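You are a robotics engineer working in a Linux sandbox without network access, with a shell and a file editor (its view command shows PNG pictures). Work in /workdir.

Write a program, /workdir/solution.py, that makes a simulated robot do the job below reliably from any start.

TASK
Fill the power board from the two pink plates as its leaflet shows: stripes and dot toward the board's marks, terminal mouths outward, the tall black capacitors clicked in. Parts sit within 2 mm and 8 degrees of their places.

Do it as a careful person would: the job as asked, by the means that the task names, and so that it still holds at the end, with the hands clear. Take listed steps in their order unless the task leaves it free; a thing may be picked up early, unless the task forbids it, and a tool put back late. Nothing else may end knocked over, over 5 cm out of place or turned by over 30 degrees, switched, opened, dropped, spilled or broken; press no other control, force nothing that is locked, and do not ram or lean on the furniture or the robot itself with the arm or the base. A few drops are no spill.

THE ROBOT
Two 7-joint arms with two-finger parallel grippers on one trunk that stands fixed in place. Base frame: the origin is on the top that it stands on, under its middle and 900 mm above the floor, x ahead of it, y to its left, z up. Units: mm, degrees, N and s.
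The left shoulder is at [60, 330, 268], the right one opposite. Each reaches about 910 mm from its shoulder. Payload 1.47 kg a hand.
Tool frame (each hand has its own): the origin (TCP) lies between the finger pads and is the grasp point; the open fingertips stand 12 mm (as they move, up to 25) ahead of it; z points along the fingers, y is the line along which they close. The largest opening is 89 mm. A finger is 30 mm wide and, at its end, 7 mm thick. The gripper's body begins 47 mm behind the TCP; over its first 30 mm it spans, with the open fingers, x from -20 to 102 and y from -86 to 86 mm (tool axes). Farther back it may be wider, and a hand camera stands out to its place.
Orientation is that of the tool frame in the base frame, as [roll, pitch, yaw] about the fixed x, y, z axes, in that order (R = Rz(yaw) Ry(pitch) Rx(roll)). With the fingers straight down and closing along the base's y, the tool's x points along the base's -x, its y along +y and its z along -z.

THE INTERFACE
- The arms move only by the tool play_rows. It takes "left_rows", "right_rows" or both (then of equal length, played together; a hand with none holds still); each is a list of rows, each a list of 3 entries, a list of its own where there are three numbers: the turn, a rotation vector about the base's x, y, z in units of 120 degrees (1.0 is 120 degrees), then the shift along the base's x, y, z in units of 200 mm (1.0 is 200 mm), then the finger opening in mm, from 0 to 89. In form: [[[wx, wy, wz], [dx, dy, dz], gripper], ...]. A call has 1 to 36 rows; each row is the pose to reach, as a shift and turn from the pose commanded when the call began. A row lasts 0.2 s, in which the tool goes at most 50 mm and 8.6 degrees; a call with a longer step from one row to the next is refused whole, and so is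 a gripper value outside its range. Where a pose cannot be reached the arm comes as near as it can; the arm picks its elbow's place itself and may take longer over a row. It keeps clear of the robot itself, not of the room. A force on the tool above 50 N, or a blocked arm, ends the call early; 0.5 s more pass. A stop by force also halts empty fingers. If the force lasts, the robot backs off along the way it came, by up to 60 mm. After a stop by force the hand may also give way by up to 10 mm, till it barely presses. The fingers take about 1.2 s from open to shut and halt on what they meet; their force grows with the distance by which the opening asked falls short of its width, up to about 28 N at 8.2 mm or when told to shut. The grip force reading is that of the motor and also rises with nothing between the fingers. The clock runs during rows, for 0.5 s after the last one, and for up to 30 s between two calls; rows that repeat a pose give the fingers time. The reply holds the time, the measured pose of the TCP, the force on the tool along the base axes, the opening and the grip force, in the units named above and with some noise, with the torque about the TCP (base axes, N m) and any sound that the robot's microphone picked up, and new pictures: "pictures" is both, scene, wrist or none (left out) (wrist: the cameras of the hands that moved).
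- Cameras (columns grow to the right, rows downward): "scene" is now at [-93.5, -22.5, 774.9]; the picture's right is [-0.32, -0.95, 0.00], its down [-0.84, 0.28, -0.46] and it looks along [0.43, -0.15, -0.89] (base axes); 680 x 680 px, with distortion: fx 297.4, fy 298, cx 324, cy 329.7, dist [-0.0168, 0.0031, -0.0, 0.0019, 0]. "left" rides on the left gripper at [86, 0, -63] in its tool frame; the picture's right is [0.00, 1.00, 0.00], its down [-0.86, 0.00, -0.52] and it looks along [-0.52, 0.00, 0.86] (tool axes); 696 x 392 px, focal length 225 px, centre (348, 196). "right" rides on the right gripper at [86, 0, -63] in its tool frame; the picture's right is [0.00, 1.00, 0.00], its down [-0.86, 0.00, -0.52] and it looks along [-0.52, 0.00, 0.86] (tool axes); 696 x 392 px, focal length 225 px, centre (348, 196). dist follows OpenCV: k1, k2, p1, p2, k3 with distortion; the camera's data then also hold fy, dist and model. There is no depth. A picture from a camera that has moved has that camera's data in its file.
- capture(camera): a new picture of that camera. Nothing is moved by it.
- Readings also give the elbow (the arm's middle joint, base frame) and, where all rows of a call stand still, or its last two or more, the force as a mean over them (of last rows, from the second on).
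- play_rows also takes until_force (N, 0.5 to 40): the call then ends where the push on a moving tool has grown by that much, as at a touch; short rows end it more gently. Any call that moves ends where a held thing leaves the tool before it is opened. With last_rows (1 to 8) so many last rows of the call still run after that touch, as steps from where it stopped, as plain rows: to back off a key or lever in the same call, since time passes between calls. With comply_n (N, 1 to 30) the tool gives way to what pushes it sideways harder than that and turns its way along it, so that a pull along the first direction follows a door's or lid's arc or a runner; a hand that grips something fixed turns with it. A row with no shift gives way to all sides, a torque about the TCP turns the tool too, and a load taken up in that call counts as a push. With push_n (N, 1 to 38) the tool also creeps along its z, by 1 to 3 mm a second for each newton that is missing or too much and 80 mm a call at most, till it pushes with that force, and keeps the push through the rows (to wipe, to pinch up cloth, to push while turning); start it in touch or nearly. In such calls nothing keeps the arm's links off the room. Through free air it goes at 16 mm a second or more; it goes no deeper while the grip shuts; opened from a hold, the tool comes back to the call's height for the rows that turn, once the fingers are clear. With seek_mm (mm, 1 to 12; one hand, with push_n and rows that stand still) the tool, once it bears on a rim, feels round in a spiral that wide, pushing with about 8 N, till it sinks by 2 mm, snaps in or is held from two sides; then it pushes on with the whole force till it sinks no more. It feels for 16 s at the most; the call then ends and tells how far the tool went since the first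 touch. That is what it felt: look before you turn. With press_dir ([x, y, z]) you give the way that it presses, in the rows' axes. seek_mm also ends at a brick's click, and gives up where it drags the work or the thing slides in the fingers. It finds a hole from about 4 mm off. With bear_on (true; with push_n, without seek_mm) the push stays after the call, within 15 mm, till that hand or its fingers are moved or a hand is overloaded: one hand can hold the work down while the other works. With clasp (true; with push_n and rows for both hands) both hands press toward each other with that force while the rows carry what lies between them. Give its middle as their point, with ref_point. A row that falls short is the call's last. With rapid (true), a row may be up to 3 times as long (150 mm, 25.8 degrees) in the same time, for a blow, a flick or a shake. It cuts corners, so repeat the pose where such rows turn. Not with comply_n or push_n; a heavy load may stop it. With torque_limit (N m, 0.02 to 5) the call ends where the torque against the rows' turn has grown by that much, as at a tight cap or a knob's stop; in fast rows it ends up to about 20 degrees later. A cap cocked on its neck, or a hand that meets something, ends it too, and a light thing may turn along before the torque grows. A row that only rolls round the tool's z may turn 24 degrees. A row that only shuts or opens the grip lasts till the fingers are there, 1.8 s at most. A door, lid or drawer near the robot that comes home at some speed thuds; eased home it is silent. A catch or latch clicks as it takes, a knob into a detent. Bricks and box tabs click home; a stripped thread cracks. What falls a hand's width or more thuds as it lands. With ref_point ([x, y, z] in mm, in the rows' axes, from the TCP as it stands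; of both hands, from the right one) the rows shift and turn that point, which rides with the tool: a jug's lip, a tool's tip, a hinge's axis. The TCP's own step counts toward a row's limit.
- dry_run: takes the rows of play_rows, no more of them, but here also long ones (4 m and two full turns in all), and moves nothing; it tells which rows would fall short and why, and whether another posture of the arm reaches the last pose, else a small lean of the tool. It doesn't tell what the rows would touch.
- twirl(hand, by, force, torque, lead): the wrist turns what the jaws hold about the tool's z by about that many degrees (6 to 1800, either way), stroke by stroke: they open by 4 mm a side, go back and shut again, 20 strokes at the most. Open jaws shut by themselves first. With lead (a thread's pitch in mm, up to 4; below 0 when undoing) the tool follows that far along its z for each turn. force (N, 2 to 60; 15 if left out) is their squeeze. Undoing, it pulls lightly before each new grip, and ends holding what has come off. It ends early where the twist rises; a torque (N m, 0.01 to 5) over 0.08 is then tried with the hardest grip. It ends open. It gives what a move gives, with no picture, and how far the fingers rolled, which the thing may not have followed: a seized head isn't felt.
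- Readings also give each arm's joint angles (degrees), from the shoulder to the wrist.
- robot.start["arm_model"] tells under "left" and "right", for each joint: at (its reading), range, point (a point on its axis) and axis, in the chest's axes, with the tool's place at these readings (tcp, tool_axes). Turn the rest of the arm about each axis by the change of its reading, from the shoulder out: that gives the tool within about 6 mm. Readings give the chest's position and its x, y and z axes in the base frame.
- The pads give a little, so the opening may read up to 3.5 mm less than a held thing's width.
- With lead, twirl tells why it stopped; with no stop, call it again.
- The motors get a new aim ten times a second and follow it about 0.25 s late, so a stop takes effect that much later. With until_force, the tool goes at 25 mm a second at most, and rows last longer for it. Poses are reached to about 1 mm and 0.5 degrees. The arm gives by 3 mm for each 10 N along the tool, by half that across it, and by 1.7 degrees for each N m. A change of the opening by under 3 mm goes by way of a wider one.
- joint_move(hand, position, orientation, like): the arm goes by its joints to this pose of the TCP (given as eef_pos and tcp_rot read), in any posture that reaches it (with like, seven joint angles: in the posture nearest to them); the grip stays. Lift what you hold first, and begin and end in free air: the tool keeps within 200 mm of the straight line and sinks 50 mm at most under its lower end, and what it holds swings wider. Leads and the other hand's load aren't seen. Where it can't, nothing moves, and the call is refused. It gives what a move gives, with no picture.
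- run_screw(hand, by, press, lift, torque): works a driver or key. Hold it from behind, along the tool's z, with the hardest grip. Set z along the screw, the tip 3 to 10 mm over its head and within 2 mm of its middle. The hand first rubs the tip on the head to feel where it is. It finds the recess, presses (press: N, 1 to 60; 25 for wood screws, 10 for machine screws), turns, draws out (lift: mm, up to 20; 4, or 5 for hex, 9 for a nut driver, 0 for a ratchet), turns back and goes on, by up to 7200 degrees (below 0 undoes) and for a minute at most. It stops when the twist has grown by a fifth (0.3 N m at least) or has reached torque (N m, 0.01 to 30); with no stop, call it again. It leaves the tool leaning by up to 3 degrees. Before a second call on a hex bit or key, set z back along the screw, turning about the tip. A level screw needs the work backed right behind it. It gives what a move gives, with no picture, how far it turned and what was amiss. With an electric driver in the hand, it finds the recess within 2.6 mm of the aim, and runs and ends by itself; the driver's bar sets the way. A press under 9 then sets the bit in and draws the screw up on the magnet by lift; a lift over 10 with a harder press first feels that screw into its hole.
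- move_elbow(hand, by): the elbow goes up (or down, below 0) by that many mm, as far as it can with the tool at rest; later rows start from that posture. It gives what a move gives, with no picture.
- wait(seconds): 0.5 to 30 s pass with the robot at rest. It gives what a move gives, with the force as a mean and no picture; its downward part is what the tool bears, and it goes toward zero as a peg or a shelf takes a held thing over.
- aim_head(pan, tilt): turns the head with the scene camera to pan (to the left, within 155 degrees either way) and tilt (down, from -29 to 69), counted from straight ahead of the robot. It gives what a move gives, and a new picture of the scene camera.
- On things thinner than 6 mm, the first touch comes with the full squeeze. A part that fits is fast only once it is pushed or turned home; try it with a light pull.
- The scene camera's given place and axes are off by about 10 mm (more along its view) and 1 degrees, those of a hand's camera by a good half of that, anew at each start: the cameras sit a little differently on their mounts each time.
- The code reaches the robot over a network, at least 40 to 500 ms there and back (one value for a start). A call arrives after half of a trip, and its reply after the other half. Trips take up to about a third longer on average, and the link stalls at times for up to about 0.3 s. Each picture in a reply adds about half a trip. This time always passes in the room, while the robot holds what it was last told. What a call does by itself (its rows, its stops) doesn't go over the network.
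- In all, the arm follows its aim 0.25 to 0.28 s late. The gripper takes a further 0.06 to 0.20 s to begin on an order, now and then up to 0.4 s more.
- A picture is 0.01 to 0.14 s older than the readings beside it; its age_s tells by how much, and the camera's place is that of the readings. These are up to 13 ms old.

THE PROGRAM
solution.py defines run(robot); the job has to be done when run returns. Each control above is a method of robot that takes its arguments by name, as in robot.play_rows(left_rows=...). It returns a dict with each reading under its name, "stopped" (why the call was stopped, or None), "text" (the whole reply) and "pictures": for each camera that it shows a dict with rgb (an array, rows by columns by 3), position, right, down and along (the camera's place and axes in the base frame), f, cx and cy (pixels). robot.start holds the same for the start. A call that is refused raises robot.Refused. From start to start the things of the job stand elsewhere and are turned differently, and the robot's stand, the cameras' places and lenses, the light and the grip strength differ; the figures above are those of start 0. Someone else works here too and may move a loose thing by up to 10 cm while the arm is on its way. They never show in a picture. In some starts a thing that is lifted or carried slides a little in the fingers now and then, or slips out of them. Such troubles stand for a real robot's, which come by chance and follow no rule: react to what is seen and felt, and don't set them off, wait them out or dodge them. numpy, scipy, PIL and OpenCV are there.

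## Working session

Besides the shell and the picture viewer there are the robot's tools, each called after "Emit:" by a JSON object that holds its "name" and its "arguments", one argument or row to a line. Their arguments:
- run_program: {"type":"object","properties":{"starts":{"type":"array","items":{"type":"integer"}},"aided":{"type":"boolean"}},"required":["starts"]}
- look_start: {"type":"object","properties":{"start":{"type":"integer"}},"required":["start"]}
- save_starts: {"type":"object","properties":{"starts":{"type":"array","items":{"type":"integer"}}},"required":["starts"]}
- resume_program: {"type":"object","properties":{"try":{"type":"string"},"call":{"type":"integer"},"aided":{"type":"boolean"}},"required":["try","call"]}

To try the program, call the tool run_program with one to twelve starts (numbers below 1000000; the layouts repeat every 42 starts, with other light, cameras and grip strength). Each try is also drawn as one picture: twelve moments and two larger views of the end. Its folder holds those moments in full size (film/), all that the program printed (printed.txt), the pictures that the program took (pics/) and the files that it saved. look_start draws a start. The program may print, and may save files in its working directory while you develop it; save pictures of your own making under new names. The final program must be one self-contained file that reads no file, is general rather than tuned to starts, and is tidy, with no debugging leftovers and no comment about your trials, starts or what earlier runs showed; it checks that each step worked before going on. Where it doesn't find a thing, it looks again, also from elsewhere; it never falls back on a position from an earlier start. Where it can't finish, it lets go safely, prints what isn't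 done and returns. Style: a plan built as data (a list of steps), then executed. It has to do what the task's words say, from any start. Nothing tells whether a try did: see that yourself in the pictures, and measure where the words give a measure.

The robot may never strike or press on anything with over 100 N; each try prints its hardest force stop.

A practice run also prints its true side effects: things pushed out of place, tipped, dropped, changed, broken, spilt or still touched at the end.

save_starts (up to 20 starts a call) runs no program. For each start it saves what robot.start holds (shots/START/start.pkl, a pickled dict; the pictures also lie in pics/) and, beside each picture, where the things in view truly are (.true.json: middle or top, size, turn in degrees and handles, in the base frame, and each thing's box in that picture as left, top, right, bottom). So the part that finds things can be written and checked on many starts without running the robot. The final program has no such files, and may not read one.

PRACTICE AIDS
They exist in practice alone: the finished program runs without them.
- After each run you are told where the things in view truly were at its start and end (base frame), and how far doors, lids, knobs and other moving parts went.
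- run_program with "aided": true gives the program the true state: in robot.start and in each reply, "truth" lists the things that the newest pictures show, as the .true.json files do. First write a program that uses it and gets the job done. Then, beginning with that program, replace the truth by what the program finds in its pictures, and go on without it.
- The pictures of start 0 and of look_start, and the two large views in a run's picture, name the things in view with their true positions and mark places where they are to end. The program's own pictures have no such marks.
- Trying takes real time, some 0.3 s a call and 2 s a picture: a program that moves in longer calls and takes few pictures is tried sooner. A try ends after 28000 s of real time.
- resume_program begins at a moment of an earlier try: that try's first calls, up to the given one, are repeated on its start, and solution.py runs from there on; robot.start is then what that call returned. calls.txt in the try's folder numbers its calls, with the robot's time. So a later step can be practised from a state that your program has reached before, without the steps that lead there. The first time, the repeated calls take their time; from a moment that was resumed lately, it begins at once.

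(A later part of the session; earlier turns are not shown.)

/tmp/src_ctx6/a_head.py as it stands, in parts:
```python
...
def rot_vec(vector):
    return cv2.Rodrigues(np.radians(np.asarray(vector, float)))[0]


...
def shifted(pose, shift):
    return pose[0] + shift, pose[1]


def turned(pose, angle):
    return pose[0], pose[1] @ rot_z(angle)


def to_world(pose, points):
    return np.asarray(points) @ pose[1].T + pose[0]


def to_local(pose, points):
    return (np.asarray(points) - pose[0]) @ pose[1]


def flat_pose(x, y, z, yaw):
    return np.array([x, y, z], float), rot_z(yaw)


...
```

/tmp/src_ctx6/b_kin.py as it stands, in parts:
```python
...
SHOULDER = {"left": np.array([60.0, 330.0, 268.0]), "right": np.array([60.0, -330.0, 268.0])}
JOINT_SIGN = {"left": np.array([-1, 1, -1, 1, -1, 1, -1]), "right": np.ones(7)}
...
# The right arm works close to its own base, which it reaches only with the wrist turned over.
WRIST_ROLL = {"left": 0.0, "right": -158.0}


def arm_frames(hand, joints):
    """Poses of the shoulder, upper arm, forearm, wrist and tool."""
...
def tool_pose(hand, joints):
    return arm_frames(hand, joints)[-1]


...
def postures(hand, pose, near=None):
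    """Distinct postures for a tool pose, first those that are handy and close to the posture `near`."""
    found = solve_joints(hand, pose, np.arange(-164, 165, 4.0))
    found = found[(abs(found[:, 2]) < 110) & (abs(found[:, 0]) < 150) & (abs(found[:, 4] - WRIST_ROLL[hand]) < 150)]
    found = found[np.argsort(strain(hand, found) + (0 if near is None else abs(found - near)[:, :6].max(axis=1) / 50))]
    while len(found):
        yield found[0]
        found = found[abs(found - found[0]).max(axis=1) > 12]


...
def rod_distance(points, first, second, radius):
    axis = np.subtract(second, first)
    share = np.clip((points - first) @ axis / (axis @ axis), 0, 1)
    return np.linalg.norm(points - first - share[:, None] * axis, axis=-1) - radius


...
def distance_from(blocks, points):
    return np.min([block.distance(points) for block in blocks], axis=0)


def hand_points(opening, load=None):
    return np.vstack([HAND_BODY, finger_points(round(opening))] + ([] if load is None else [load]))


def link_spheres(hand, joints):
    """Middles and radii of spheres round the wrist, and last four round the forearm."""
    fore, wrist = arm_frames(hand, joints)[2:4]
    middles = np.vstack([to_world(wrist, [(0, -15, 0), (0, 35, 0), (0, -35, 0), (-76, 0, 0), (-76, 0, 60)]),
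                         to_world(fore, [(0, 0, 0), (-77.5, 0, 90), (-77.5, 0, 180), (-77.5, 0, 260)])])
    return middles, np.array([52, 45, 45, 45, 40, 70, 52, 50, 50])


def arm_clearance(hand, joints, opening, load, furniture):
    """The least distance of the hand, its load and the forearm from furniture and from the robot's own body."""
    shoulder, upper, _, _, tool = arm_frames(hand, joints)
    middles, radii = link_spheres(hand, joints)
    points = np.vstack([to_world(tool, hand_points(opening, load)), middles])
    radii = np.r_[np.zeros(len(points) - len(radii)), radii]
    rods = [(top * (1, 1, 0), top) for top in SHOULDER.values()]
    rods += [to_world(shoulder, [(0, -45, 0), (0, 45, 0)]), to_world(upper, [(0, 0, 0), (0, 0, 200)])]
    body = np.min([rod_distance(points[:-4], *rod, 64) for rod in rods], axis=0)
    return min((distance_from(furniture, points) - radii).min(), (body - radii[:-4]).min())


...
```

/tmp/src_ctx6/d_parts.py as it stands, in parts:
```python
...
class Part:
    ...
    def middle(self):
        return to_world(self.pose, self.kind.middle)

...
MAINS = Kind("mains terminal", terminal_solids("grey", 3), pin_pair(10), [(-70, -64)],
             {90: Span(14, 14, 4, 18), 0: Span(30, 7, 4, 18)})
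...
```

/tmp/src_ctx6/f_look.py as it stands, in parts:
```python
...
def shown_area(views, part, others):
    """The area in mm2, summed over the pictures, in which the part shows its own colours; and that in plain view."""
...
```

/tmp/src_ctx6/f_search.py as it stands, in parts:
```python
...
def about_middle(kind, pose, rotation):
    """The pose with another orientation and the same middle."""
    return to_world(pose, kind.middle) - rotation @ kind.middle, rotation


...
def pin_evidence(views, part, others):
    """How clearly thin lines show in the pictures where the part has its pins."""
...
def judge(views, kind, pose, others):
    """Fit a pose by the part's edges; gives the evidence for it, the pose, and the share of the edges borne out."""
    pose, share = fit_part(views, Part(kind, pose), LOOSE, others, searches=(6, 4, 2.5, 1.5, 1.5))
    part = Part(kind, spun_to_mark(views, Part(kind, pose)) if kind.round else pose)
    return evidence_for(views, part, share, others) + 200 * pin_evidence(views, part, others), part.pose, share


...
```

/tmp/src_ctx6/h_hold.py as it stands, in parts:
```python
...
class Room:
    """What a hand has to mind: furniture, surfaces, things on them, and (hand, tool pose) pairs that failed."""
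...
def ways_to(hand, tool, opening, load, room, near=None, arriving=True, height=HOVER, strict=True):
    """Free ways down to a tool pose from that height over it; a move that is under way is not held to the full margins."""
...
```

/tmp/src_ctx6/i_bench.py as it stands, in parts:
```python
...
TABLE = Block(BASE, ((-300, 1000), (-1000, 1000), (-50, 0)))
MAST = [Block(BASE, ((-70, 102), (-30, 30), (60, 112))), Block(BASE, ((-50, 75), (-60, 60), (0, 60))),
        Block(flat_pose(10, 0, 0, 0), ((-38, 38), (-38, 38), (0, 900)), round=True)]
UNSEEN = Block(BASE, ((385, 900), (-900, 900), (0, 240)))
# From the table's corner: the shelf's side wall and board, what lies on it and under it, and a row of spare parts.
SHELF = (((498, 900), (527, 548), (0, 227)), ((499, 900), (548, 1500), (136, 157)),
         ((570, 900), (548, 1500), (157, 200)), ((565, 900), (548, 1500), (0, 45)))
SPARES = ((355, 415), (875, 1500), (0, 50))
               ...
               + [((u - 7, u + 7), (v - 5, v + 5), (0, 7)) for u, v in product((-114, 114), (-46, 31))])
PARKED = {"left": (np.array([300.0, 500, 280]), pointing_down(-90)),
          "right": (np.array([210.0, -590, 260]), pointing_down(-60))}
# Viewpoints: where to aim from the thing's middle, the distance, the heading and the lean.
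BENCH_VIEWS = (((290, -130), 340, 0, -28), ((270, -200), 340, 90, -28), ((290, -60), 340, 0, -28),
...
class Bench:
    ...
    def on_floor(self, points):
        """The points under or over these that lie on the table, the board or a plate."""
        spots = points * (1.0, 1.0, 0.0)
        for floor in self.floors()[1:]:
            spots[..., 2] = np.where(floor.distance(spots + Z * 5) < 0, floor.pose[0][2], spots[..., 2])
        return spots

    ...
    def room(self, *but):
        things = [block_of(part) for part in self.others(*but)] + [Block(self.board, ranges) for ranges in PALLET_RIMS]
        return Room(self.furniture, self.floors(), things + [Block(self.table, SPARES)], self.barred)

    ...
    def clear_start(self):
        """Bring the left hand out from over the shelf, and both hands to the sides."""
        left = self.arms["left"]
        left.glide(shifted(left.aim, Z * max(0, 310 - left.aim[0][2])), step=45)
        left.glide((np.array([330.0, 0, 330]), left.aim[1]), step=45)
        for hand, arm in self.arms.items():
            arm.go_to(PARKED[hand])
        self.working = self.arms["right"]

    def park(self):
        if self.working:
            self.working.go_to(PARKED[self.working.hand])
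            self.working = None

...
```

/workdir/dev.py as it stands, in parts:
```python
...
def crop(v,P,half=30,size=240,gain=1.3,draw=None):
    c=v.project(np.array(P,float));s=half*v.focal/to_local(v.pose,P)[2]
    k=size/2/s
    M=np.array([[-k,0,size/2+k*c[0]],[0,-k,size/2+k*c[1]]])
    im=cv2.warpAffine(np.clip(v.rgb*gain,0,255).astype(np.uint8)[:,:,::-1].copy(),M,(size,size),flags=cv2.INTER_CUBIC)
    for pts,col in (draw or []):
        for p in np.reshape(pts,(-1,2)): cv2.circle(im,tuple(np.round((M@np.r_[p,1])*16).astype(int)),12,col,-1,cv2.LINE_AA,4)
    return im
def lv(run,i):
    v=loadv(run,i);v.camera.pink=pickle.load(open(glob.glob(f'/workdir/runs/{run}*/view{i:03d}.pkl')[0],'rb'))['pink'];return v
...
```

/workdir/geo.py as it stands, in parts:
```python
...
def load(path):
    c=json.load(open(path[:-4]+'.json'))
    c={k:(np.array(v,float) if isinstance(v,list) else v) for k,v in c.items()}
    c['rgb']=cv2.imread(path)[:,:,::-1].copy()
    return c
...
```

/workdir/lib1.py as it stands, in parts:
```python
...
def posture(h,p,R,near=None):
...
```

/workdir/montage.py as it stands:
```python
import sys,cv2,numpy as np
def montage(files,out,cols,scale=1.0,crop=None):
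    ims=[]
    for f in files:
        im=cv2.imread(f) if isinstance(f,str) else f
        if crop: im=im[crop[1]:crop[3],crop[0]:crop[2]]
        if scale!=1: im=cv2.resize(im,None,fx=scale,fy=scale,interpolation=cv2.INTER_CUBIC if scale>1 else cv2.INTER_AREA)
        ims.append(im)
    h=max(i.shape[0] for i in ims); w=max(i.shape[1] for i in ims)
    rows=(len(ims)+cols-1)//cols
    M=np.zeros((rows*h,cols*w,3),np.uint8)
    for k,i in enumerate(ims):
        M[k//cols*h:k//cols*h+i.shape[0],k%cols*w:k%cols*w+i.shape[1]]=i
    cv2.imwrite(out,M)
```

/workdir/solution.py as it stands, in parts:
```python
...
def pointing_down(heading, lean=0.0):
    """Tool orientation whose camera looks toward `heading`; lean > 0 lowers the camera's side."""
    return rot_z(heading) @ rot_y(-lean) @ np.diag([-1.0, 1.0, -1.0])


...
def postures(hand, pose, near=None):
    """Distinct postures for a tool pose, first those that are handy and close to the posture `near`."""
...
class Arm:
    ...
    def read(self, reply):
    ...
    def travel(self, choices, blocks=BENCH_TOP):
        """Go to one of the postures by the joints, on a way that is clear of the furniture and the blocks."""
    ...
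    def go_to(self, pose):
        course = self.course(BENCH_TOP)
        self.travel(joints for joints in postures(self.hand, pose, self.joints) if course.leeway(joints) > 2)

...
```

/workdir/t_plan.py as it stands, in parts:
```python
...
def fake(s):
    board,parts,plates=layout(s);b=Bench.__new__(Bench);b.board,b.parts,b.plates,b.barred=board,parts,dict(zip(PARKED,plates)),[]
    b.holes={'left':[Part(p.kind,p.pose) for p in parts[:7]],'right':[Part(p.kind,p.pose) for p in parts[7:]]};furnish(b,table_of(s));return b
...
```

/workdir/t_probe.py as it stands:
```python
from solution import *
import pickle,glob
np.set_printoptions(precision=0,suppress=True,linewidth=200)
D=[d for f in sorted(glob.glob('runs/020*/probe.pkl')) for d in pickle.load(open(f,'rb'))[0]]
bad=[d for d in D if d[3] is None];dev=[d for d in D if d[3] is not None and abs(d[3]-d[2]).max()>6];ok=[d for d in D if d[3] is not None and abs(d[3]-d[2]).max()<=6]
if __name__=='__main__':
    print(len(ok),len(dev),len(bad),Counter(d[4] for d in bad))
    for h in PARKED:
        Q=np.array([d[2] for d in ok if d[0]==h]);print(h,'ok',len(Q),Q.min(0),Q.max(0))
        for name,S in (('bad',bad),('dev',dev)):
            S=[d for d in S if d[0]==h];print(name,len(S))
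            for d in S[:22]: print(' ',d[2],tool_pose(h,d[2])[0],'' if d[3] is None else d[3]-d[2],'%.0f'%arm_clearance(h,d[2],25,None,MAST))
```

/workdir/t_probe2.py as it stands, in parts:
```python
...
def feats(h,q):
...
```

```bash
cd /workdir && cat dev.py | head -40; sed -n '1,/^@dataclass/p' src/d_parts.py | head -5; sed -n '/^def terminal_solids/,/^def relay_solids/p' src/d_parts.py; cat src/f_fit.py | head -102
```

```text
import glob,pickle,numpy as np,cv2,time
exec(''.join(open(f).read() for f in sorted(glob.glob(__import__('os').environ.get('SRC','/workdir/src')+'/*.py'))))
KEY=dict(zip('film bridge mains term relay filter fuse transformer choke reg snap'.split(),KINDS))
from montage import montage
np.set_printoptions(precision=2,suppress=True,linewidth=170)
def loadv(run,i,cam=None):
    d=pickle.load(open(glob.glob(f'/workdir/runs/{run}*/view{i:03d}.pkl')[0],'rb'))
    v=View(d,d['tool'],d['opening'],cam or Camera(np.r_[d['error'],0][:7]));v.hand=d['hand'];v.time=d['time'];return v
def crop(v,P,half=30,size=240,gain=1.3,draw=None):
    c=v.project(np.array(P,float));s=half*v.focal/to_local(v.pose,P)[2]
    k=size/2/s
    M=np.array([[-k,0,size/2+k*c[0]],[0,-k,size/2+k*c[1]]])
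    im=cv2.warpAffine(np.clip(v.rgb*gain,0,255).astype(np.uint8)[:,:,::-1].copy(),M,(size,size),flags=cv2.INTER_CUBIC)
    for pts,col in (draw or []):
        for p in np.reshape(pts,(-1,2)): cv2.circle(im,tuple(np.round((M@np.r_[p,1])*16).astype(int)),12,col,-1,cv2.LINE_AA,4)
    return im
def lv(run,i):
    v=loadv(run,i);v.camera.pink=pickle.load(open(glob.glob(f'/workdir/runs/{run}*/view{i:03d}.pkl')[0],'rb'))['pink'];return v
def traits(v,P):
    v.colours;logs=np.log(v.rgb*(PINK/v.camera.pink)+15);T=np.dstack([logs[...,0]-logs[...,1],logs[...,2]-logs[...,1],logs.mean(2)])
    p=np.round(v.project(P)).astype(int);return T[p[:,1].clip(0,391),p[:,0].clip(0,695)]
# ---------------------------------------------------------------- the parts

class Solid:
    """A convex prism: an outline drawn counter-clockwise, from `low` to `high` along the third axis of `frame`.

def terminal_solids(colour, ways):
    solids = [Solid(rect(10 * ways - 0.65, 13.5), 0, 18.1, colour)]
    for u in (np.arange(ways) - (ways - 1) / 2) * 10:
        screw = mark(disc(2.75, u, 1.05, 12), 18.1, "white", crisp=colour != "grey")
        solids += [screw, mark(rect(5.2, 3.8, u, 7.7), 6.75, "dark", frame=FRONT, tone=-1)]
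    return solids


def relay_solids():
# ---------------------------------------------------------------- measuring a part by its edges

@lru_cache(maxsize=None)
def finger_solids(opening):
    return [Solid(rect(x[1] - x[0], y[1] - y[0], np.mean(x), np.mean(y)), *z, "black")
            for x, y, z in finger_boxes(opening)]


def covered(view, points, others):
    """Which points the fingers or other parts hide from the camera."""
    hidden = np.zeros(len(points), bool)
    eye, middle = view.pose[0], points.mean(axis=0)
    near = [(part.solids, part.pose) for part in others if rod_distance(part.pose[0][None], eye, middle, 0)[0] < 80]
    for solids, pose in [(finger_solids(round(view.opening, 1)), view.tool)] + near:
        origin = to_local(pose, eye)
        rays = to_local(pose, points) - origin
        for solid in solids:
            hidden |= solid.entry(origin, rays) < 1
    return hidden


def edge_samples(view, solids, pose, others):
    """Rows for points along a part's visible edges: the point and the edge's direction in its frame, and the tone."""
    eye = to_local(pose, view.pose[0])
    spacing = 1.5 * length(eye) / view.focal
    rows = []
    for solid in solids:
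        facing = solid.normals @ eye > solid.offsets
        for first, second, one, other in solid.edges:
            crease = solid.normals[one] @ solid.normals[other] < 0.7
            if facing[one] != facing[other] or (crease and facing[one]):
                way = solid.corners[second] - solid.corners[first]
                count = max(1, int(length(way) / spacing))
                shares = ((np.arange(count) + 0.5) / count)[slice(1, -1) if count > 3 else slice(None)]
                rows += [[*(solid.corners[first] + share * way), *(way / length(way)), solid.tone] for share in shares]
    rows = np.array(rows)
    rays = rows[:, :3] - eye
    depth = np.min([solid.entry(eye, rays) for solid in solids], axis=0)
    shown = depth > 1 - 0.5 / np.linalg.norm(rays, axis=1)
    world = to_world(pose, rows[:, :3])
    return rows[shown & view.inside(view.project(world), 6) & ~covered(view, world, others)]


def match_edges(view, pose, samples, search):
    """For each edge point the nearest edge in the picture: its pixel, the normal, and whether there is one."""
    points, directions, tones = samples[:, :3], samples[:, 3:6], samples[:, 6:7]
    pixels = view.project(to_world(pose, points))
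    along = view.project(to_world(pose, points + directions)) - pixels
    along /= np.maximum(np.linalg.norm(along, axis=1, keepdims=True), 1e-6)
    normals = along[:, ::-1] * (1, -1)
    steps = np.arange(-search - 0.75, search + 0.76, 0.25)
    line = pixels[:, None] + steps[None, :, None] * normals[:, None]
    profile = sum(view.sample(line + side * along[:, None]) for side in (-1, 0, 1)) / 3
    rise = profile[:, 4:] - profile[:, :-4]
    change = np.linalg.norm(rise, axis=2) * (rise.sum(axis=2) * tones >= 0)
    inner, steps = change[:, 1:-1], steps[3:-3]
    peaks = (inner >= change[:, :-2]) & (inner > change[:, 2:]) & (inner > 0.035 * view.rgb.mean())
    best = np.where(peaks, inner * np.exp(-(steps / search) ** 2), 0).argmax(axis=1)
    rows = np.arange(len(points))
    offset = steps[best] + 0.25 * peak_offset(*(change[rows, best + k] for k in range(3))).clip(-1, 1)
    return pixels + offset[:, None] * normals, normals, peaks[rows, best]


STANDING = np.array([5, 5, 0.02, 0.05, 0.05, 15])
WIDE_SEARCH = (4, 2.5, 1.5, 1.5)


def fit_part(views, part, doubt, others=(), axes=None, searches=WIDE_SEARCH):
    """Refine a part's pose, which is off by about `doubt` in shift and turn along `axes` (its own, if none).

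    Gives the pose and the share of its visible edges that the pictures bear out.
    """
    axes = part.pose[1] if axes is None else axes

    def moved(x):
        return part.pose[0] + axes @ x[:3], rot_vec(axes @ x[3:]) @ part.pose[1]

    def misfit(x):
        pose = moved(x)
        return np.concatenate([np.sum((view.project(to_world(pose, points)) - pixels) * normals, axis=1)
                               for view, points, pixels, normals in matches])

    change = np.zeros(6)
    for search in searches:
        matches, count = [], 0
        for view in views:
            samples = edge_samples(view, part.solids, moved(change), others)
            if len(samples):
                pixels, normals, found = match_edges(view, moved(change), samples, search)
                matches.append((view, samples[found, :3], pixels[found], normals[found]))
                count += len(samples)
        if count < 12:
            return part.pose, 0.0
        for scale in (search / 2, search / 3, search / 3):
            off = misfit(change)
            slope = np.array([misfit(change + 0.01 * unit) - off for unit in np.eye(6)]).T / 0.01
            weighted = slope.T / (1 + (off / scale) ** 2)
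            change = change - np.linalg.solve(weighted @ slope + np.diag(doubt ** -2.0), weighted @ off + change / doubt ** 2)
    return moved(change), np.sum(np.abs(misfit(change)) < 0.8) / count
```

```bash
cd /workdir && for a in "171 300 333" "173 415 448" "172 2296 2326"; do set -- $a; echo "--- $1"; sed -n "$2,$3p" runs/019_start$1/log.txt | grep -v '^    \.\|travel NoWay' | sed 's/  */ /g; s/array//g; s/np\.//g; s/\[ /[/g' | cut -c1-130 | tr '\n' '|' | sed 's/| VIEW/ V/g' | tr '|' '\n'; done; sed -n '/^class View/,$p' src/c_view.py | head -90
```

```text
--- 171
 is_there film capacitor True share 0.88 colour 0.83 [0.05 0.58 0.5 1.01 -0.39 -1.01] [-0.16 0.77 1.39]
 is_there bridge rectifier True share 0.74 colour 0.71 [0.26 0.37 0.42 -0.16 -0.74 -1.6 ] [-0.29 -0.16 -1.31]
 check_board lost [] (2.0s) V 50  V 51  V 52 
 is_there transformer True share 0.81 colour 0.91 [0.08 0.5 -0.23 0.77 0.12 0.22] None
 is_there ring choke True share 0.90 colour 0.79 [0.12 -0.2 -0.18 -0.08 -0.13 0.52] None
 is_there regulator True share 0.86 colour 0.88 [0.27 -0.04 -0.41 -0.13 -0.31 0.07] None
 check_plate lost [] (2.9s) V 53  V 54  V 55 
 is_there output relay False share 0.47 colour 0.23 [-0.08 1.64 0.12 -0.74 0.09 -1.33] None
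 is_there filter capacitor False share 0.29 colour 0.08 [-0.2 -0.49 0.1 -0.04 -0.23 -2.82] None
 is_there fuse holder False share 0.34 colour 0.05 [0.51 -1.59 0.14 -0.39 -0.06 -0.78] None
 is_there filter capacitor False share 0.36 colour 0.07 [-0.04 -0.64 0. 0.42 -0.19 0. ] None
 is_there snap-in capacitor False share 0.30 colour 0.23 [-0.74 0.12 -0.01 0.04 -0.08 -0.46] None
 is_there snap-in capacitor False share 0.36 colour 0.28 [-1.06 -0.53 0.59 -0.03 0.98 -0. ] None
 is_there output terminal False share 0.50 colour 0.34 [0.41 0.82 0.02 -0.27 -0.18 1.56] None
 is_there output terminal False share 0.51 colour 0.29 [0.17 -0.81 -0.08 -0.01 0.06 -0.77] None
 is_there output relay False share 0.54 colour 0.24 [-0.23 -1.63 -0.27 0.78 0.07 0.42] None
 is_there filter capacitor False share 0.46 colour 0.13 [-0.5 1.02 0.07 0.02 -0.16 10.68] None
 check_plate lost ['output relay', 'filter capacitor', 'fuse holder', 'filter capacitor', 'snap-in capacitor', 'snap-in capacitor'
--- 173
 patches [[252.0, 53.0, 175.0], [230.0, -462.0, 5.0]] (0.0s) V 73  V 74  V 75  V 76  V 77 
 follow_board True [310.59 -214.6 17.65 -105.67] (0.1s)
 follow_board True [310.59 -214.6 17.65 -105.68] (0.1s)
 check_board lost [] (0.6s) V 78  V 79  V 80 
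 is_there output relay False share 0.38 colour 0.11 [-0.56 -0.47 0.25 -0.31 -0.1 2.79] None
 is_there filter capacitor False share 0.26 colour 0.02 [0.84 -0.26 -0.09 0.19 0.04 0.47] None
 is_there output terminal False share 0.30 colour 0.24 [0.77 0.55 0.16 0.07 -0.02 5.23] None
 is_there fuse holder False share 0.26 colour 0.01 [-0.52 0.41 0.03 0.16 0.15 0.37] None
 is_there snap-in capacitor False share 0.31 colour 0.17 [0.66 0.88 0.3 -0.11 -0. 6.65] None
 is_there filter capacitor False share 0.31 colour 0.07 [-0.92 -0.34 0.07 -0.02 -0.05 2.06] None
 is_there snap-in capacitor False share 0.27 colour 0.21 [0.12 -0.74 -0.32 -0.29 0.11 -10.79] None
 is_there output relay False share 0.34 colour 0.13 [-0.33 -0.81 0.31 0.07 -0.07 -2.51] None
 is_there filter capacitor False share 0.39 colour 0.07 [0.17 1.41 -0.26 -0.13 0.12 5.16] None
 is_there output terminal False share 0.42 colour 0.24 [-0.44 -0.78 -0.05 -0.19 0.09 1.16] None
 check_plate lost ['output relay', 'filter capacitor', 'output terminal', 'fuse holder', 'snap-in capacitor', 'filter capacitor', 
--- 172
 VIEW 400  V 401  V 402 
 fit_part assembly share 0.84 moved [-0.83 0.19 -0.23 0.01 0. 0.02] (0.3s)
 follow_board True [286.4 -229.34 18.77 -100.05] (0.3s)
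 fit_part assembly share 0.83 moved [-0. -0. -0.23 0.01 0. -0. ] (0.3s)
 follow_board True [286.4 -229.34 18.77 -100.05] (0.3s)
 is_there film capacitor True share 0.75 colour 0.57 [0.21 -0.73 0.12 -0.41 0.18 0.65] [0.58 -0.87 0.22]
 is_there film capacitor True share 0.69 colour 0.71 [-0.12 -0.45 0.26 -0.16 0.56 -1.07] [-0.19 -0.06 -0.89]
 is_there bridge rectifier True share 0.68 colour 0.83 [0.06 -0.4 0.21 0.13 -0.2 -0.31] [0.71 -0.81 -1.58]
 is_there mains terminal True share 0.74 colour 0.67 [0.14 -0.8 0.19 -0.46 0.16 -0.21] [0.68 -1.74 0.26]
 is_there output terminal True share 0.73 colour 0.68 [0.56 -0.82 -0.33 -0.82 -0.2 -0.79] [0.9 -1.68 -1.59]
 is_there output terminal True share 0.70 colour 0.66 [0.16 -0.24 -0.23 0.18 0.36 -1.16] [0.58 -1. -3.59]
 is_there output relay True share 0.73 colour 0.66 [-0.06 -0.12 0.01 0.47 0.39 0.52] [-0.16 -0.14 -0.03]
 is_there output relay True share 0.72 colour 0.66 [0.1 0.28 -0.33 0.8 0.25 -0.49] [0.51 0.21 -0.79]
 is_there filter capacitor True share 0.71 colour 0.57 [-0.22 0.01 0.12 0.51 0.89 -1.8 ] [-0.03 -0.44 -4.21]
 is_there filter capacitor True share 0.73 colour 0.58 [0.34 0.11 0.04 0.36 -0.11 -4.11] [0.26 -0.49 -4.84]
 is_there filter capacitor True share 0.77 colour 0.57 [0.18 0.1 0.01 0.22 -0.13 -2.2 ] [0.54 -0.12 -0.53]
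 is_there fuse holder True share 0.84 colour 0.75 [0.2 0.17 -0.15 -0.13 0.08 0.43] [0.35 -0.26 0.83]
 is_there transformer True share 0.72 colour 0.76 [0.92 -0.71 0.61 -0.53 -0.9 -1.17] [1.54 -1.43 -1.19]
 is_there ring choke True share 0.93 colour 0.77 [0.93 0.46 0.3 0.05 0.05 -0.85] [0.87 -0.59 0.25]
 is_there regulator True share 0.73 colour 0.31 [0.08 -0.41 0.23 -0.22 -0.04 -0.43] [0.36 -0.55 -0.09]
 is_there snap-in capacitor True share 0.67 colour 0.57 [0.16 -0.5 0.22 -0.74 0.19 -0.42] [0.16 -1.19 -0.3 ]
 is_there snap-in capacitor True share 0.78 colour 0.51 [-0.15 -0.65 0.61 -0.49 0.32 0.57] [-0.02 -1.18 0.75]
 check_board lost ['transformer'] (9.4s)
class View:
    """One picture of a hand's camera and the tool pose at which it was taken."""

    def __init__(self, picture, tool, opening, camera):
        self.rgb = picture["rgb"].astype(np.float32)
        self.given_focal, self.centre = picture["f"], np.array([picture["cx"], picture["cy"]])
        self.tool, self.opening, self.camera = tool, opening, camera

    @property
    def pose(self):
        return compose(self.tool, self.camera.mount())

    @property
    def focal(self):
        return self.given_focal * (1 + self.camera.error[6] / 100)

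    def project(self, points):
        local = to_local(self.pose, points)
        return local[..., :2] / np.maximum(local[..., 2:], 1.0) * self.focal + self.centre

    def rays(self, pixels):
        flat = (np.asarray(pixels, float) - self.centre) / self.focal
        return np.concatenate([flat, np.ones(flat.shape[:-1] + (1,))], axis=-1) @ self.pose[1].T

    def on_level(self, pixels, height):
        origin, rays = self.pose[0], self.rays(pixels)
        return origin + rays * (height - origin[2]) / np.minimum(rays[..., 2:], -1e-3)

    def inside(self, pixels, margin=1):
        return np.all((pixels >= margin) & (pixels <= np.array(self.rgb.shape[1::-1]) - 1 - margin), axis=-1)

    def sample(self, pixels):
        """Colours at a 2-D array of pixel positions."""
        pixels = pixels.astype(np.float32)
        return cv2.remap(self.rgb, pixels[..., 0], pixels[..., 1], cv2.INTER_CUBIC, borderMode=cv2.BORDER_REPLICATE)

    @cached_property
    def balanced(self):
        """Red, green and blue without the camera's colour cast, which the white bench shows."""
        white = (self.rgb.max(axis=2) < 1.22 * self.rgb.min(axis=2)) & (self.rgb[..., 1] > 80)
        if white.mean() > 0.2:
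            self.camera.cast = np.median(self.rgb[white] / self.rgb[white][:, 1:2], axis=0)
        return np.moveaxis(self.rgb / self.camera.cast + 1, -1, 0)

    @property
    def pinkish(self):
        red, green, blue = self.balanced
        return (red > 1.27 * green) & (red < 1.8 * green) & (blue > green) & (blue < 0.88 * red) & (red > 50)

    @property
    def greenish(self):
        red, green, blue = self.balanced + 4
        return (green > 1.2 * red) & (green > 1.08 * blue)

    @cached_property
    def colours(self):
        """For each pixel how well it fits each of the COLOURS, if it is at an EDGE, and if it is FREE of the fingers."""
        pink = self.rgb[self.pinkish]
        if len(pink) > 2500:
            self.camera.pink = np.median(pink, axis=0)
        logs = np.log(self.rgb * (PINK / self.camera.pink) + 15)
        traits = np.dstack([logs[..., 0] - logs[..., 1], logs[..., 2] - logs[..., 1], logs.mean(axis=2)])
        free = np.zeros(traits.shape[:2], np.uint8)
        free[1:-1, 1:-1] = 1
        for ranges in finger_boxes(self.opening):
            corners = self.project(to_world(self.tool, list(product(*ranges))))
            cv2.fillConvexPoly(free, cv2.convexHull(np.round(corners).astype(np.int32)), 0)
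        excess = [(np.maximum(low - traits, traits - high) / COLOUR_SLACK).max(axis=2)
                  for low, high in (np.float32(ranges).T for ranges in COLOURS.values())]
        contrast = cv2.morphologyEx(cv2.blur(logs, (2, 2)), cv2.MORPH_GRADIENT, np.ones((3, 3))).max(axis=2)
        layers = [1 - beyond for beyond in excess] + [contrast / 0.1 - 0.6, 1]
        return np.array([np.clip(layer, 0, 1) * free for layer in layers], np.float32)

    def colour_at(self, points, colour):
        """The entries of `colours` where the points show."""
        pixels = np.clip(self.project(points) + 0.5, 0, np.array(self.rgb.shape[1::-1]) - 1).astype(int)
        return self.colours[colour, pixels[..., 1], pixels[..., 0]], self.colours[FREE, pixels[..., 1], pixels[..., 0]]


def grid(half_x, half_y, step):
    """A level grid of points about the origin; columns run along x, rows along y."""
    xs, ys = (np.arange(-round(half / step), round(half / step) + 1) * step for half in (half_x, half_y))
    return np.stack(np.broadcast_arrays(xs[None, :], ys[:, None], 0.0), axis=-1)


def peak_offset(before, peak, after):
    return 0.5 * (before - after) / np.minimum(before + after - 2 * peak, -1e-6)
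```

```bash
cd /workdir && export OMP_NUM_THREADS=1 OPENBLAS_NUM_THREADS=1 && cat > t_probe3.py <<'E'
from t_probe2 import *
good=ok+dev
def pts(h,q):
    sh,up,fo,wr,tool=arm_frames(h,q);m,r=link_spheres(h,q);H=to_world(tool,hand_points(25))
    return to_local(sh,H),to_local(sh,m),r
FB=[feats(d[0],d[2]) for d in bad]
own=[d for d,f in zip(bad,FB) if min(v for k,v in f.items() if '-o' in k)>15 and f['fore-mast']>0 and f['wrist-mast']>-20]
print(len(own),Counter(d[0] for d in own))
for h in PARKED:
    G=[pts(d[0],d[3]) for d in good if d[0]==h];B=[pts(d[0],d[2]) for d in own if d[0]==h]
    near=lambda S:[p for p in S if min(np.linalg.norm(p[0],axis=1).min(),(np.linalg.norm(p[1],axis=1)-p[2]).min())<190]
    n=len(G);G=near(G);res=[]
    for a,b,z in product((-90,-70,-45,-20,0),(0,20,45,70,90),(-30,0,30)):
        if a==b: continue
        f=lambda S:np.array([min(rod_distance(H,(0,a,z),(0,b,z),0).min(),(rod_distance(m,(0,a,z),(0,b,z),0)-r).min()+10) for H,m,r in S])
        g,k=f(G),f(B);t=np.percentile(k,85);res.append(((g<t).sum(),a,b,z,round(t),np.sort(k)[-6:].round()))
    print(h,n,len(B));[print('  ',r) for r in sorted(res,key=lambda r:r[0])[:4]];print('  ',[r for r in res if r[1:4]==(-45,45,0)])
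E
python t_probe3.py
```

```text
64 Counter({'right': 56, 'left': 8})
left 2417 8
   (np.int64(4), -90, 0, 0, 69, array([50., 58., 63., 68., 69., 83.]))
   (np.int64(4), -90, 20, 0, 69, array([50., 58., 60., 68., 69., 83.]))
   (np.int64(4), -70, 0, 0, 77, array([58., 63., 66., 70., 78., 87.]))
   (np.int64(4), -70, 0, 30, 64, array([49., 51., 55., 59., 64., 78.]))
   [(np.int64(19), -45, 45, 0, 90, array([58., 74., 76., 86., 90., 97.]))]
right 2646 56
   (np.int64(29), -45, 70, 0, 62, array([ 72.,  72.,  75.,  85., 150., 233.]))
   (np.int64(29), -20, 70, 0, 62, array([ 72.,  72.,  75.,  85., 174., 233.]))
   (np.int64(29), 0, 70, 0, 62, array([ 72.,  72.,  75.,  85., 192., 233.]))
   (np.int64(33), -70, 70, 0, 62, array([ 72.,  72.,  75.,  85., 126., 233.]))
   [(np.int64(70), -45, 45, 0, 82, array([ 87.,  88.,  88.,  91., 150., 233.]))]
```

```bash
cd /workdir && export OMP_NUM_THREADS=1 OPENBLAS_NUM_THREADS=1 && python - <<'E'
from solution import *
import pickle,glob
np.set_printoptions(precision=0,suppress=True,linewidth=200)
S=[pickle.load(open(f,'rb')) for f in glob.glob('shots/*/start.pkl')]
P=np.array([s['right_eef_pos'] for s in S]);print(len(S),P.min(0),P.max(0));P=np.array([s['left_eef_pos'] for s in S]);print(P.min(0),P.max(0))
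for p,h in (((150,-690,260),-76),((190,-670,240),-70),((210,-590,260),-60)):
    print(p,[ (q,arm_frames('right',q)[2][0]) for q in islice(postures('right',(np.array(p,float),pointing_down(h))),2)])
for p,h in (((300,500,280),-90),((380,430,280),-60),((350,500,260),-40)):
    print(p,[ (q,arm_frames('left',q)[2][0]) for q in islice(postures('left',(np.array(p,float),pointing_down(h))),2)])
E
```

```text
46 [  68. -731.  239.] [ 368. -388.  349.]
[384. -85. 219.] [535.  -2. 347.]
(150, -690, 260) [(array([ -17.,   23.,  -77.,  102., -156.,  -74.,  -24.]), array([ 167., -416.,  532.])), (array([ -14.,   35.,  -91.,  104., -144.,  -79.,  -36.]), array([ 210., -421.,  509.]))]
(190, -670, 240) [(array([  -8.,   23.,  -79.,  106., -156.,  -71.,  -24.]), array([ 177., -398.,  533.])), (array([  -5.,   35.,  -91.,  108., -144.,  -76.,  -36.]), array([ 221., -397.,  509.]))]
(210, -590, 260) [(array([-148.,  -23.,   69.,  118., -157.,  -72.,  -28.]), array([ 170., -319.,  544.])), (array([-136.,  -14.,   65.,  117., -167.,  -69.,  -16.]), array([ 127., -331.,  558.]))]
(300, 500, 280) [(array([-33., -37.,  -2., 141.,  -1.,  76.,  56.]), array([-53., 260., 534.])), (array([-49., -37.,  10., 141.,   6.,  76.,  48.]), array([-23., 221., 532.]))]
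(380, 430, 280) [(array([-14., -28.,  -3., 135.,  -1.,  73., 104.]), array([-29., 311., 551.])), (array([-34., -29.,  14., 135.,   7.,  74.,  96.]), array([-13., 265., 549.]))]
(350, 500, 260) [(array([-35., -27.,   4., 138.,   2.,  70., 108.]), array([-11., 277., 552.])), (array([-14., -28., -14., 137.,  -7.,  70., 116.]), array([-34., 319., 550.]))]
```

View /workdir/start0/pics/000_scene.png

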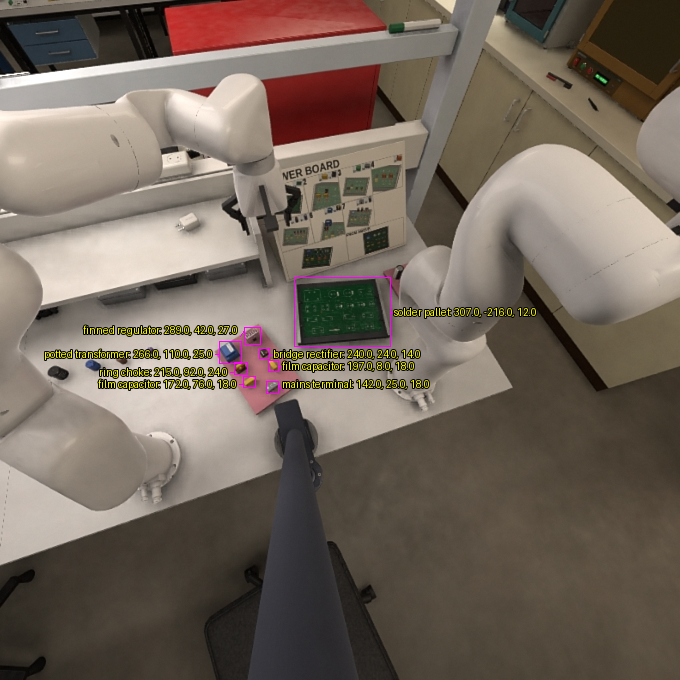

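```bash
cd /workdir && export OMP_NUM_THREADS=1 OPENBLAS_NUM_THREADS=1 && python - <<'E'
import re
def sub(f,a,b):
    s=open(f).read();assert s.count(a)==1,(f,a,s.count(a));open(f,'w').write(s.replace(a,b))
f='src/b_kin.py'
sub(f,'''WRIST_ROLL = {"left": 0.0, "right": -158.0}
''','''WRIST_ROLL = {"left": 0.0, "right": -158.0}
# While one arm works, the other waits in this posture.
PARKED = {"left": np.array([-33, -37, -2, 141, 0, 76, 56.0]), "right": np.array([-66, 8, 0, 112, -160, -66, 0.0])}
''')
sub(f,'(abs(found[:, 4] - WRIST_ROLL[hand]) < 150)]','(abs(found[:, 4] - WRIST_ROLL[hand]) < 110)]')
sub(f,'''def arm_clearance(hand, joints, opening, load, furniture):
    """The least distance of the hand, its load and the forearm from furniture and from the robot's own body."""
    shoulder, upper, _, _, tool = arm_frames(hand, joints)
    middles, radii = link_spheres(hand, joints)
    points = np.vstack([to_world(tool, hand_points(opening, load)), middles])
    radii = np.r_[np.zeros(len(points) - len(radii)), radii]
    rods = [(top * (1, 1, 0), top) for top in SHOULDER.values()]
    rods += [to_world(shoulder, [(0, -45, 0), (0, 45, 0)]), to_world(upper, [(0, 0, 0), (0, 0, 200)])]
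    body = np.min([rod_distance(points[:-4], *rod, 64) for rod in rods], axis=0)
    return min((distance_from(furniture, points) - radii).min(), (body - radii[:-4]).min())
''','''def body_rods(hand, joints):
    """Ends and radii of rods round an arm's column, shoulder and upper arm."""
    shoulder, upper = arm_frames(hand, joints)[:2]
    return [(shoulder[0] * (1, 1, 0), shoulder[0], 68), (shoulder[0], to_world(shoulder, Y * 70 * JOINT_SIGN[hand][0]), 68),
            (shoulder[0], to_world(upper, Z * 250), 66)]


OTHER_ARM = {"left": body_rods("right", PARKED["right"]), "right": body_rods("left", PARKED["left"])}


def arm_clearance(hand, joints, opening, load, furniture):
    """The least distance of the hand, its load and the forearm from furniture and from the robot's own body."""
    middles, radii = link_spheres(hand, joints)
    points = np.vstack([to_world(tool_pose(hand, joints), hand_points(opening, load)), middles])
    radii = np.r_[np.zeros(len(points) - len(radii)), radii]
    near = np.min([distance_from(furniture, points)] + [rod_distance(points, *rod) - 6 for rod in OTHER_ARM[hand]], axis=0)
    near[:-4] = np.min([near[:-4]] + [rod_distance(points[:-4], *rod) for rod in body_rods(hand, joints)], axis=0)
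    return (near - radii).min()
''')
f='src/i_bench.py'
sub(f,'''PARKED = {"left": (np.array([300.0, 500, 280]), pointing_down(-90)),
          "right": (np.array([210.0, -590, 260]), pointing_down(-60))}
''','')
sub(f,'''# From the table's corner: the shelf's side wall and board, what lies on it and under it, and a row of spare parts.
SHELF = (((498, 900), (527, 548), (0, 227)), ((499, 900), (548, 1500), (136, 157)),
         ((570, 900), (548, 1500), (157, 200)), ((565, 900), (548, 1500), (0, 45)))''','''# From the table's corner: the shelf's side wall and board, what lies on it and under it, the rack, and spare parts.
SHELF = (((498, 900), (527, 548), (0, 227)), ((499, 900), (548, 1500), (136, 157)),
         ((570, 900), (548, 1500), (157, 200)), ((565, 900), (548, 1500), (0, 45)), ((660, 900), (-300, 1500), (0, 900)))''')
sub(f,'''            arm.go_to(PARKED[hand])''','''            arm.travel([PARKED[hand]])''')
sub(f,'''            self.working.go_to(PARKED[self.working.hand])''','''            self.working.travel([PARKED[self.working.hand]])''')
E
python build.py; cat layouts.py | head -40; python - <<'E'
from t_probe import *
for h in PARKED: print(tool_pose(h,PARKED[h])[0],tool_pose(h,PARKED[h])[1][:,2]*10,arm_frames(h,PARKED[h])[2][0])
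import solution
OLD={'left':np.array([-36,-37,1,141,0,76,54.]),'right':np.array([-147,-22,69,118,-159,-72,-26.])}
solution.OTHER_ARM.update(left=body_rods('right',OLD['right']),right=body_rods('left',OLD['left']))
g=np.array([arm_clearance(d[0],d[3],25,None,MAST) for d in ok+dev]);b=np.array([arm_clearance(d[0],d[2],25,None,MAST) for d in bad])
for t in (-5,0,2,5,10,15): print(t,(g<t).sum(),(b<t).sum(),len(b))
E
```

```text
from dev import *
import json
LP=[('transformer',0,0,0),('reg',1,-72,270),('choke',-54,0,270),('bridge',-54,-72,0),('film',-100,0,270),('film',-100,-72,0),('mains',-146,-38,270)]
RP=[('fuse',0,0,0),('term',0,48,90),('term',0,96,270),('relay',46,16,270),('relay',46,86,90),('filter',94,0,180),('filter',94,48,90),('filter',94,96,270),('snap',144.5,24,0),('snap',144.5,84,90)]
def truths(s):
    T={}
    for f in glob.glob(f'/workdir/shots/{s%42}/pics/*.true.json'):
        for t in json.load(open(f))['things']: T[t['name']]=t
    return T
def layout(s):
    T=truths(s);g=lambda n,z:flat_pose(*T[n]['centre'][:2],z,T[n]['yaw'])
    parts=[Part(KEY[k],compose(g(n,12),flat_pose(x,y,0,a))) for n,P in (('potted transformer',LP),('upright fuse holder',RP)) for k,x,y,a in P]
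    plates=[Block(g('potted transformer',12),((-176,31),(-107,31),(-12,0))),Block(g('upright fuse holder',12),((-31,175),(-21,117),(-12,0)))]
    return g('solder pallet',19),parts,plates
def plan_pic(board,parts,plates,extra=(),k=0.33):
    im=np.full((int(620*k),int(1100*k),3),255,np.uint8)
    px=lambda P:np.round(np.c_[(450-P[:,1])*k,(560-P[:,0])*k]).astype(np.int32)
    def box(pose,r,c):
        cv2.polylines(im,[px(to_world(pose,[(r[0][a],r[1][b],0) for a,b in((0,0),(1,0),(1,1),(0,1))]))],True,c,1)
    box(board,((-129,129),(-98,98)),(0,128,0))
    for p in plates: box(p.pose,p.ranges,(150,100,255))
    for p in parts: box(p.pose,p.kind.ranges,(0,0,0))
    
    for c,r in(((60,330),64),((60,-330),64),((10,0),60)): cv2.circle(im,tuple(px(np.array([c]))[0]),int(r*k),(128,128,128),1)
    for e in extra: cv2.circle(im,tuple(px(np.array([e[:2]]))[0]),3,(0,0,255),-1)
    cv2.rectangle(im,(0,0),(im.shape[1]-1,im.shape[0]-1),(0,0,0));return im

def table_of(s):
    k=s%42;return flat_pose(-48-50*(k in DX),-580+50*(k in DY),0,0)
DX,DY=(21,),(14,33)
def furnish(b,table,leaf=None):
    b.table=table;foot,heading=leaf or (to_world(table,(515,280,0)),np.eye(3))
    pieces=[(table,r) for r in SHELF]+[((foot,heading@rot_y(30)),LEAFLET)]
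    b.furniture=MAST+[Block(p,np.add(r,(-2,2))) for p,r in pieces]
[301. 496. 279.] [  0.  -0. -10.] [-54. 258. 534.]
[ 276. -600.  223.] [ 3.  2. -9.] [  98. -415.  551.]
-5 139 100 108
0 221 106 108
2 253 107 108
5 305 107 108
10 398 107 108
15 519 107 108
```

```bash
cd /workdir && export OMP_NUM_THREADS=1 OPENBLAS_NUM_THREADS=1 && cat > t_map.py <<'E'
from t_plan import *
from multiprocessing import Pool
def one(a):
    s,hand,lean=a;b=fake(s);K=MAINS;part=next(p for p in b.parts if p.kind is K);room=b.room(part);out=['layout %d %s %d'%a]
    for x in range(420,90,-30):
        row=''
        for y in range(300,-560,-30):
            spot=b.on_floor(np.array([x,y,0.]));n=0
            if distance_from(room.things+room.furniture,spot+Z*5)<25: row+=' #';continue
            for yaw in range(0,360,20):
                R=pointing_down(yaw,lean);tool=(spot+Z*14-R[:,2]*25,R)
                for w in islice(ways_to(hand,tool,38,np.zeros((1,3)),Room(room.furniture,[TABLE],room.things,[]),None,False),1): n+=w.cost<5
            row+='%2s'%(min(n,9) or '.')
        out.append('%3d'%x+row)
    return '\n'.join(out)
if __name__=='__main__':
    print('   '+''.join('%-6d'%y for y in range(300,-560,-90)))
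    for r in Pool(2).imap(one,[(3,'left',-62),(3,'right',-62)]): print(r)
E
time python t_map.py
```

```text
   300   210   120   30    -60   -150  -240  -330  -420  -510  
layout 3 left -62
420 . . . . . . . . . . . . . # # . . . . . . . . . . . . . .
390 # . . . . . # # # # # . . # # 2 4 4 3 3 . # # . . . . . .
360 # . . . . . # # # # # . . # # 2 2 3 3 3 3 # # . . # # . .
330 # . . . . . # # # # # . # # # 3 3 3 3 4 # # # # # # # . .
300 # . . . . . . # # # # 4 # # 1 3 3 2 2 4 # # # # # # # # .
270 . . . . . . . # # # # 2 # # # 4 3 3 3 6 # # # # # # # # .
240 . . . . . . . 1 3 2 . 2 # # 3 4 4 4 3 6 # # . # # # # # .
210 . . . . . . . 5 5 2 3 . # # . 5 6 6 5 4 # # . . # # # # #
180 . . . . . . . . . . . . . . . . . . . . # # . . # # # # #
150 . . . . . . . . . . . . . . . . . . . . . . . . # # # . .
120 . . . . . . . . . . . . . . . . . . . . . . . . . . . . .
layout 3 right -62
420 . . . . . . . . . . . . . # # . . . . . . . . . . . . . .
390 # . . . . . # # # # # . . # # 6 4 3 3 2 . # # . . . . . .
360 # . . . . . # # # # # . . # # 4 2 3 4 1 1 # # . . # # . .
330 # . . . . . # # # # # . # # # 3 1 2 3 2 # # # # # # # 2 .
300 # . . . . . . # # # # 4 # # 2 3 1 2 2 2 # # # # # # # # .
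270 . . . . . . . # # # # 3 # # # 2 2 2 2 3 # # # # # # # # .
240 . . . . . . . 3 3 1 1 1 # # 2 1 2 2 3 4 # # . # # # # # .
210 . . . . . . . 4 3 2 2 . # # . 2 3 3 2 3 # # . . # # # # #
180 . . . . . . . . . . . . . . . . . . . . # # . . # # # # #
150 . . . . . . . . . . . . . . . . . . . . . . . . # # # . .
120 . . . . . . . . . . . . . . . . . . . . . . . . . . . . .
real	0m17.961s
user	0m33.624s
sys	0m0.072s
```

```bash
cd /workdir && export OMP_NUM_THREADS=1 OPENBLAS_NUM_THREADS=1 && sed -n '915,942p' runs/019_start185/log.txt | grep -v '^    \.' | sed 's/  */ /g; s/array//g; s/np\.//g; s/\[ /[/g' | cut -c1-150 | tr '\n' ' '; echo; python - <<'E'
from dev import *
import re
L=open('runs/019_start185/log.txt').read().split('\n')[915:942];ids=[int(l.split()[1]) for l in L if 'VIEW' in l][-6:];print(ids)
V=[lv('019_start185',i) for i in ids];K=MAINS;p=flat_pose(279.83,57.35,12,84.28)
for name,pose in (('up',p),('up180',turned(p,180)),('down',about_middle(K,p,p[1]@rot_vec(X*180))),('down180',about_middle(K,p,p[1]@rot_vec(Y*180)))):
  if 'down' in name: pose=shifted(pose,Z*0)
  for n in (3,6):
    e,q,sh=judge(V[:n],K,pose,[]);P=Part(K,q);print(name,n,round(e),round(sh,2),np.round(shown_area(V[:n],P,[])),round(200*pin_evidence(V[:n],P,[])),P.middle.round(1))
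cv2.imwrite('v/m185.png',np.hstack([crop(v,p[0]+Z*9,26,200) for v in V]))
E
```

```text
 measure_held [0.31 0.55 0.3 0.32 -0.58 0.64] (0.0s)  push_in True height 0.37 (0.0s)  VIEW 165   VIEW 166   VIEW 167   recognise mains terminal 3 [280. 57. 12.] q 1.58 (([281. , 57.5, 20.9]), 'up', ([-0.01, 0. , -1. ]), False_) [([281.0, 58.0, 18.0], 0)]  VIEW 168   VIEW 169   VIEW 170   recognise mains terminal 6 [281. 58. 12.] q 1.46 (([280.7, 57.7, 20.4]), 'up', ([0., 0., -1.]), False_) [([281.0, 58.0, 18.0], 0)]  examine mains terminal True (20.5s)  let_go place None off [-211.59 136.7 -4.47 90.15 -1.38 5.54] (20.5s)  next_move (1.8s) == mains terminal left from [280.72 57.66 29.49 179.91 -0.09 83.05] to [158.81 140.02 18.63 179.91 -76. -179.91] tool [281. 64. 43. 180. 15. 83.] -> [ 
[165, 166, 167, 168, 169, 170]
up 3 686 0.86 [1430. 1608.] 0 [281.1  57.6  21. ]
up 6 1369 0.84 [3017. 3441.] 0 [280.9  57.7  20.5]
up180 3 758 0.94 [1481. 1607.] 0 [281.   57.5  21. ]
up180 6 1499 0.88 [3112. 3438.] 0 [280.7  57.7  20.4]
down 3 841 0.91 [1386. 1608.] 129 [281.   57.5  20.9]
down 6 1607 0.84 [2937. 3439.] 224 [280.7  57.7  20.4]
down180 3 795 0.84 [1369. 1608.] 130 [281.1  57.5  20.9]
down180 6 1567 0.82 [2924. 3442.] 224 [280.8  57.7  20.5]
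```

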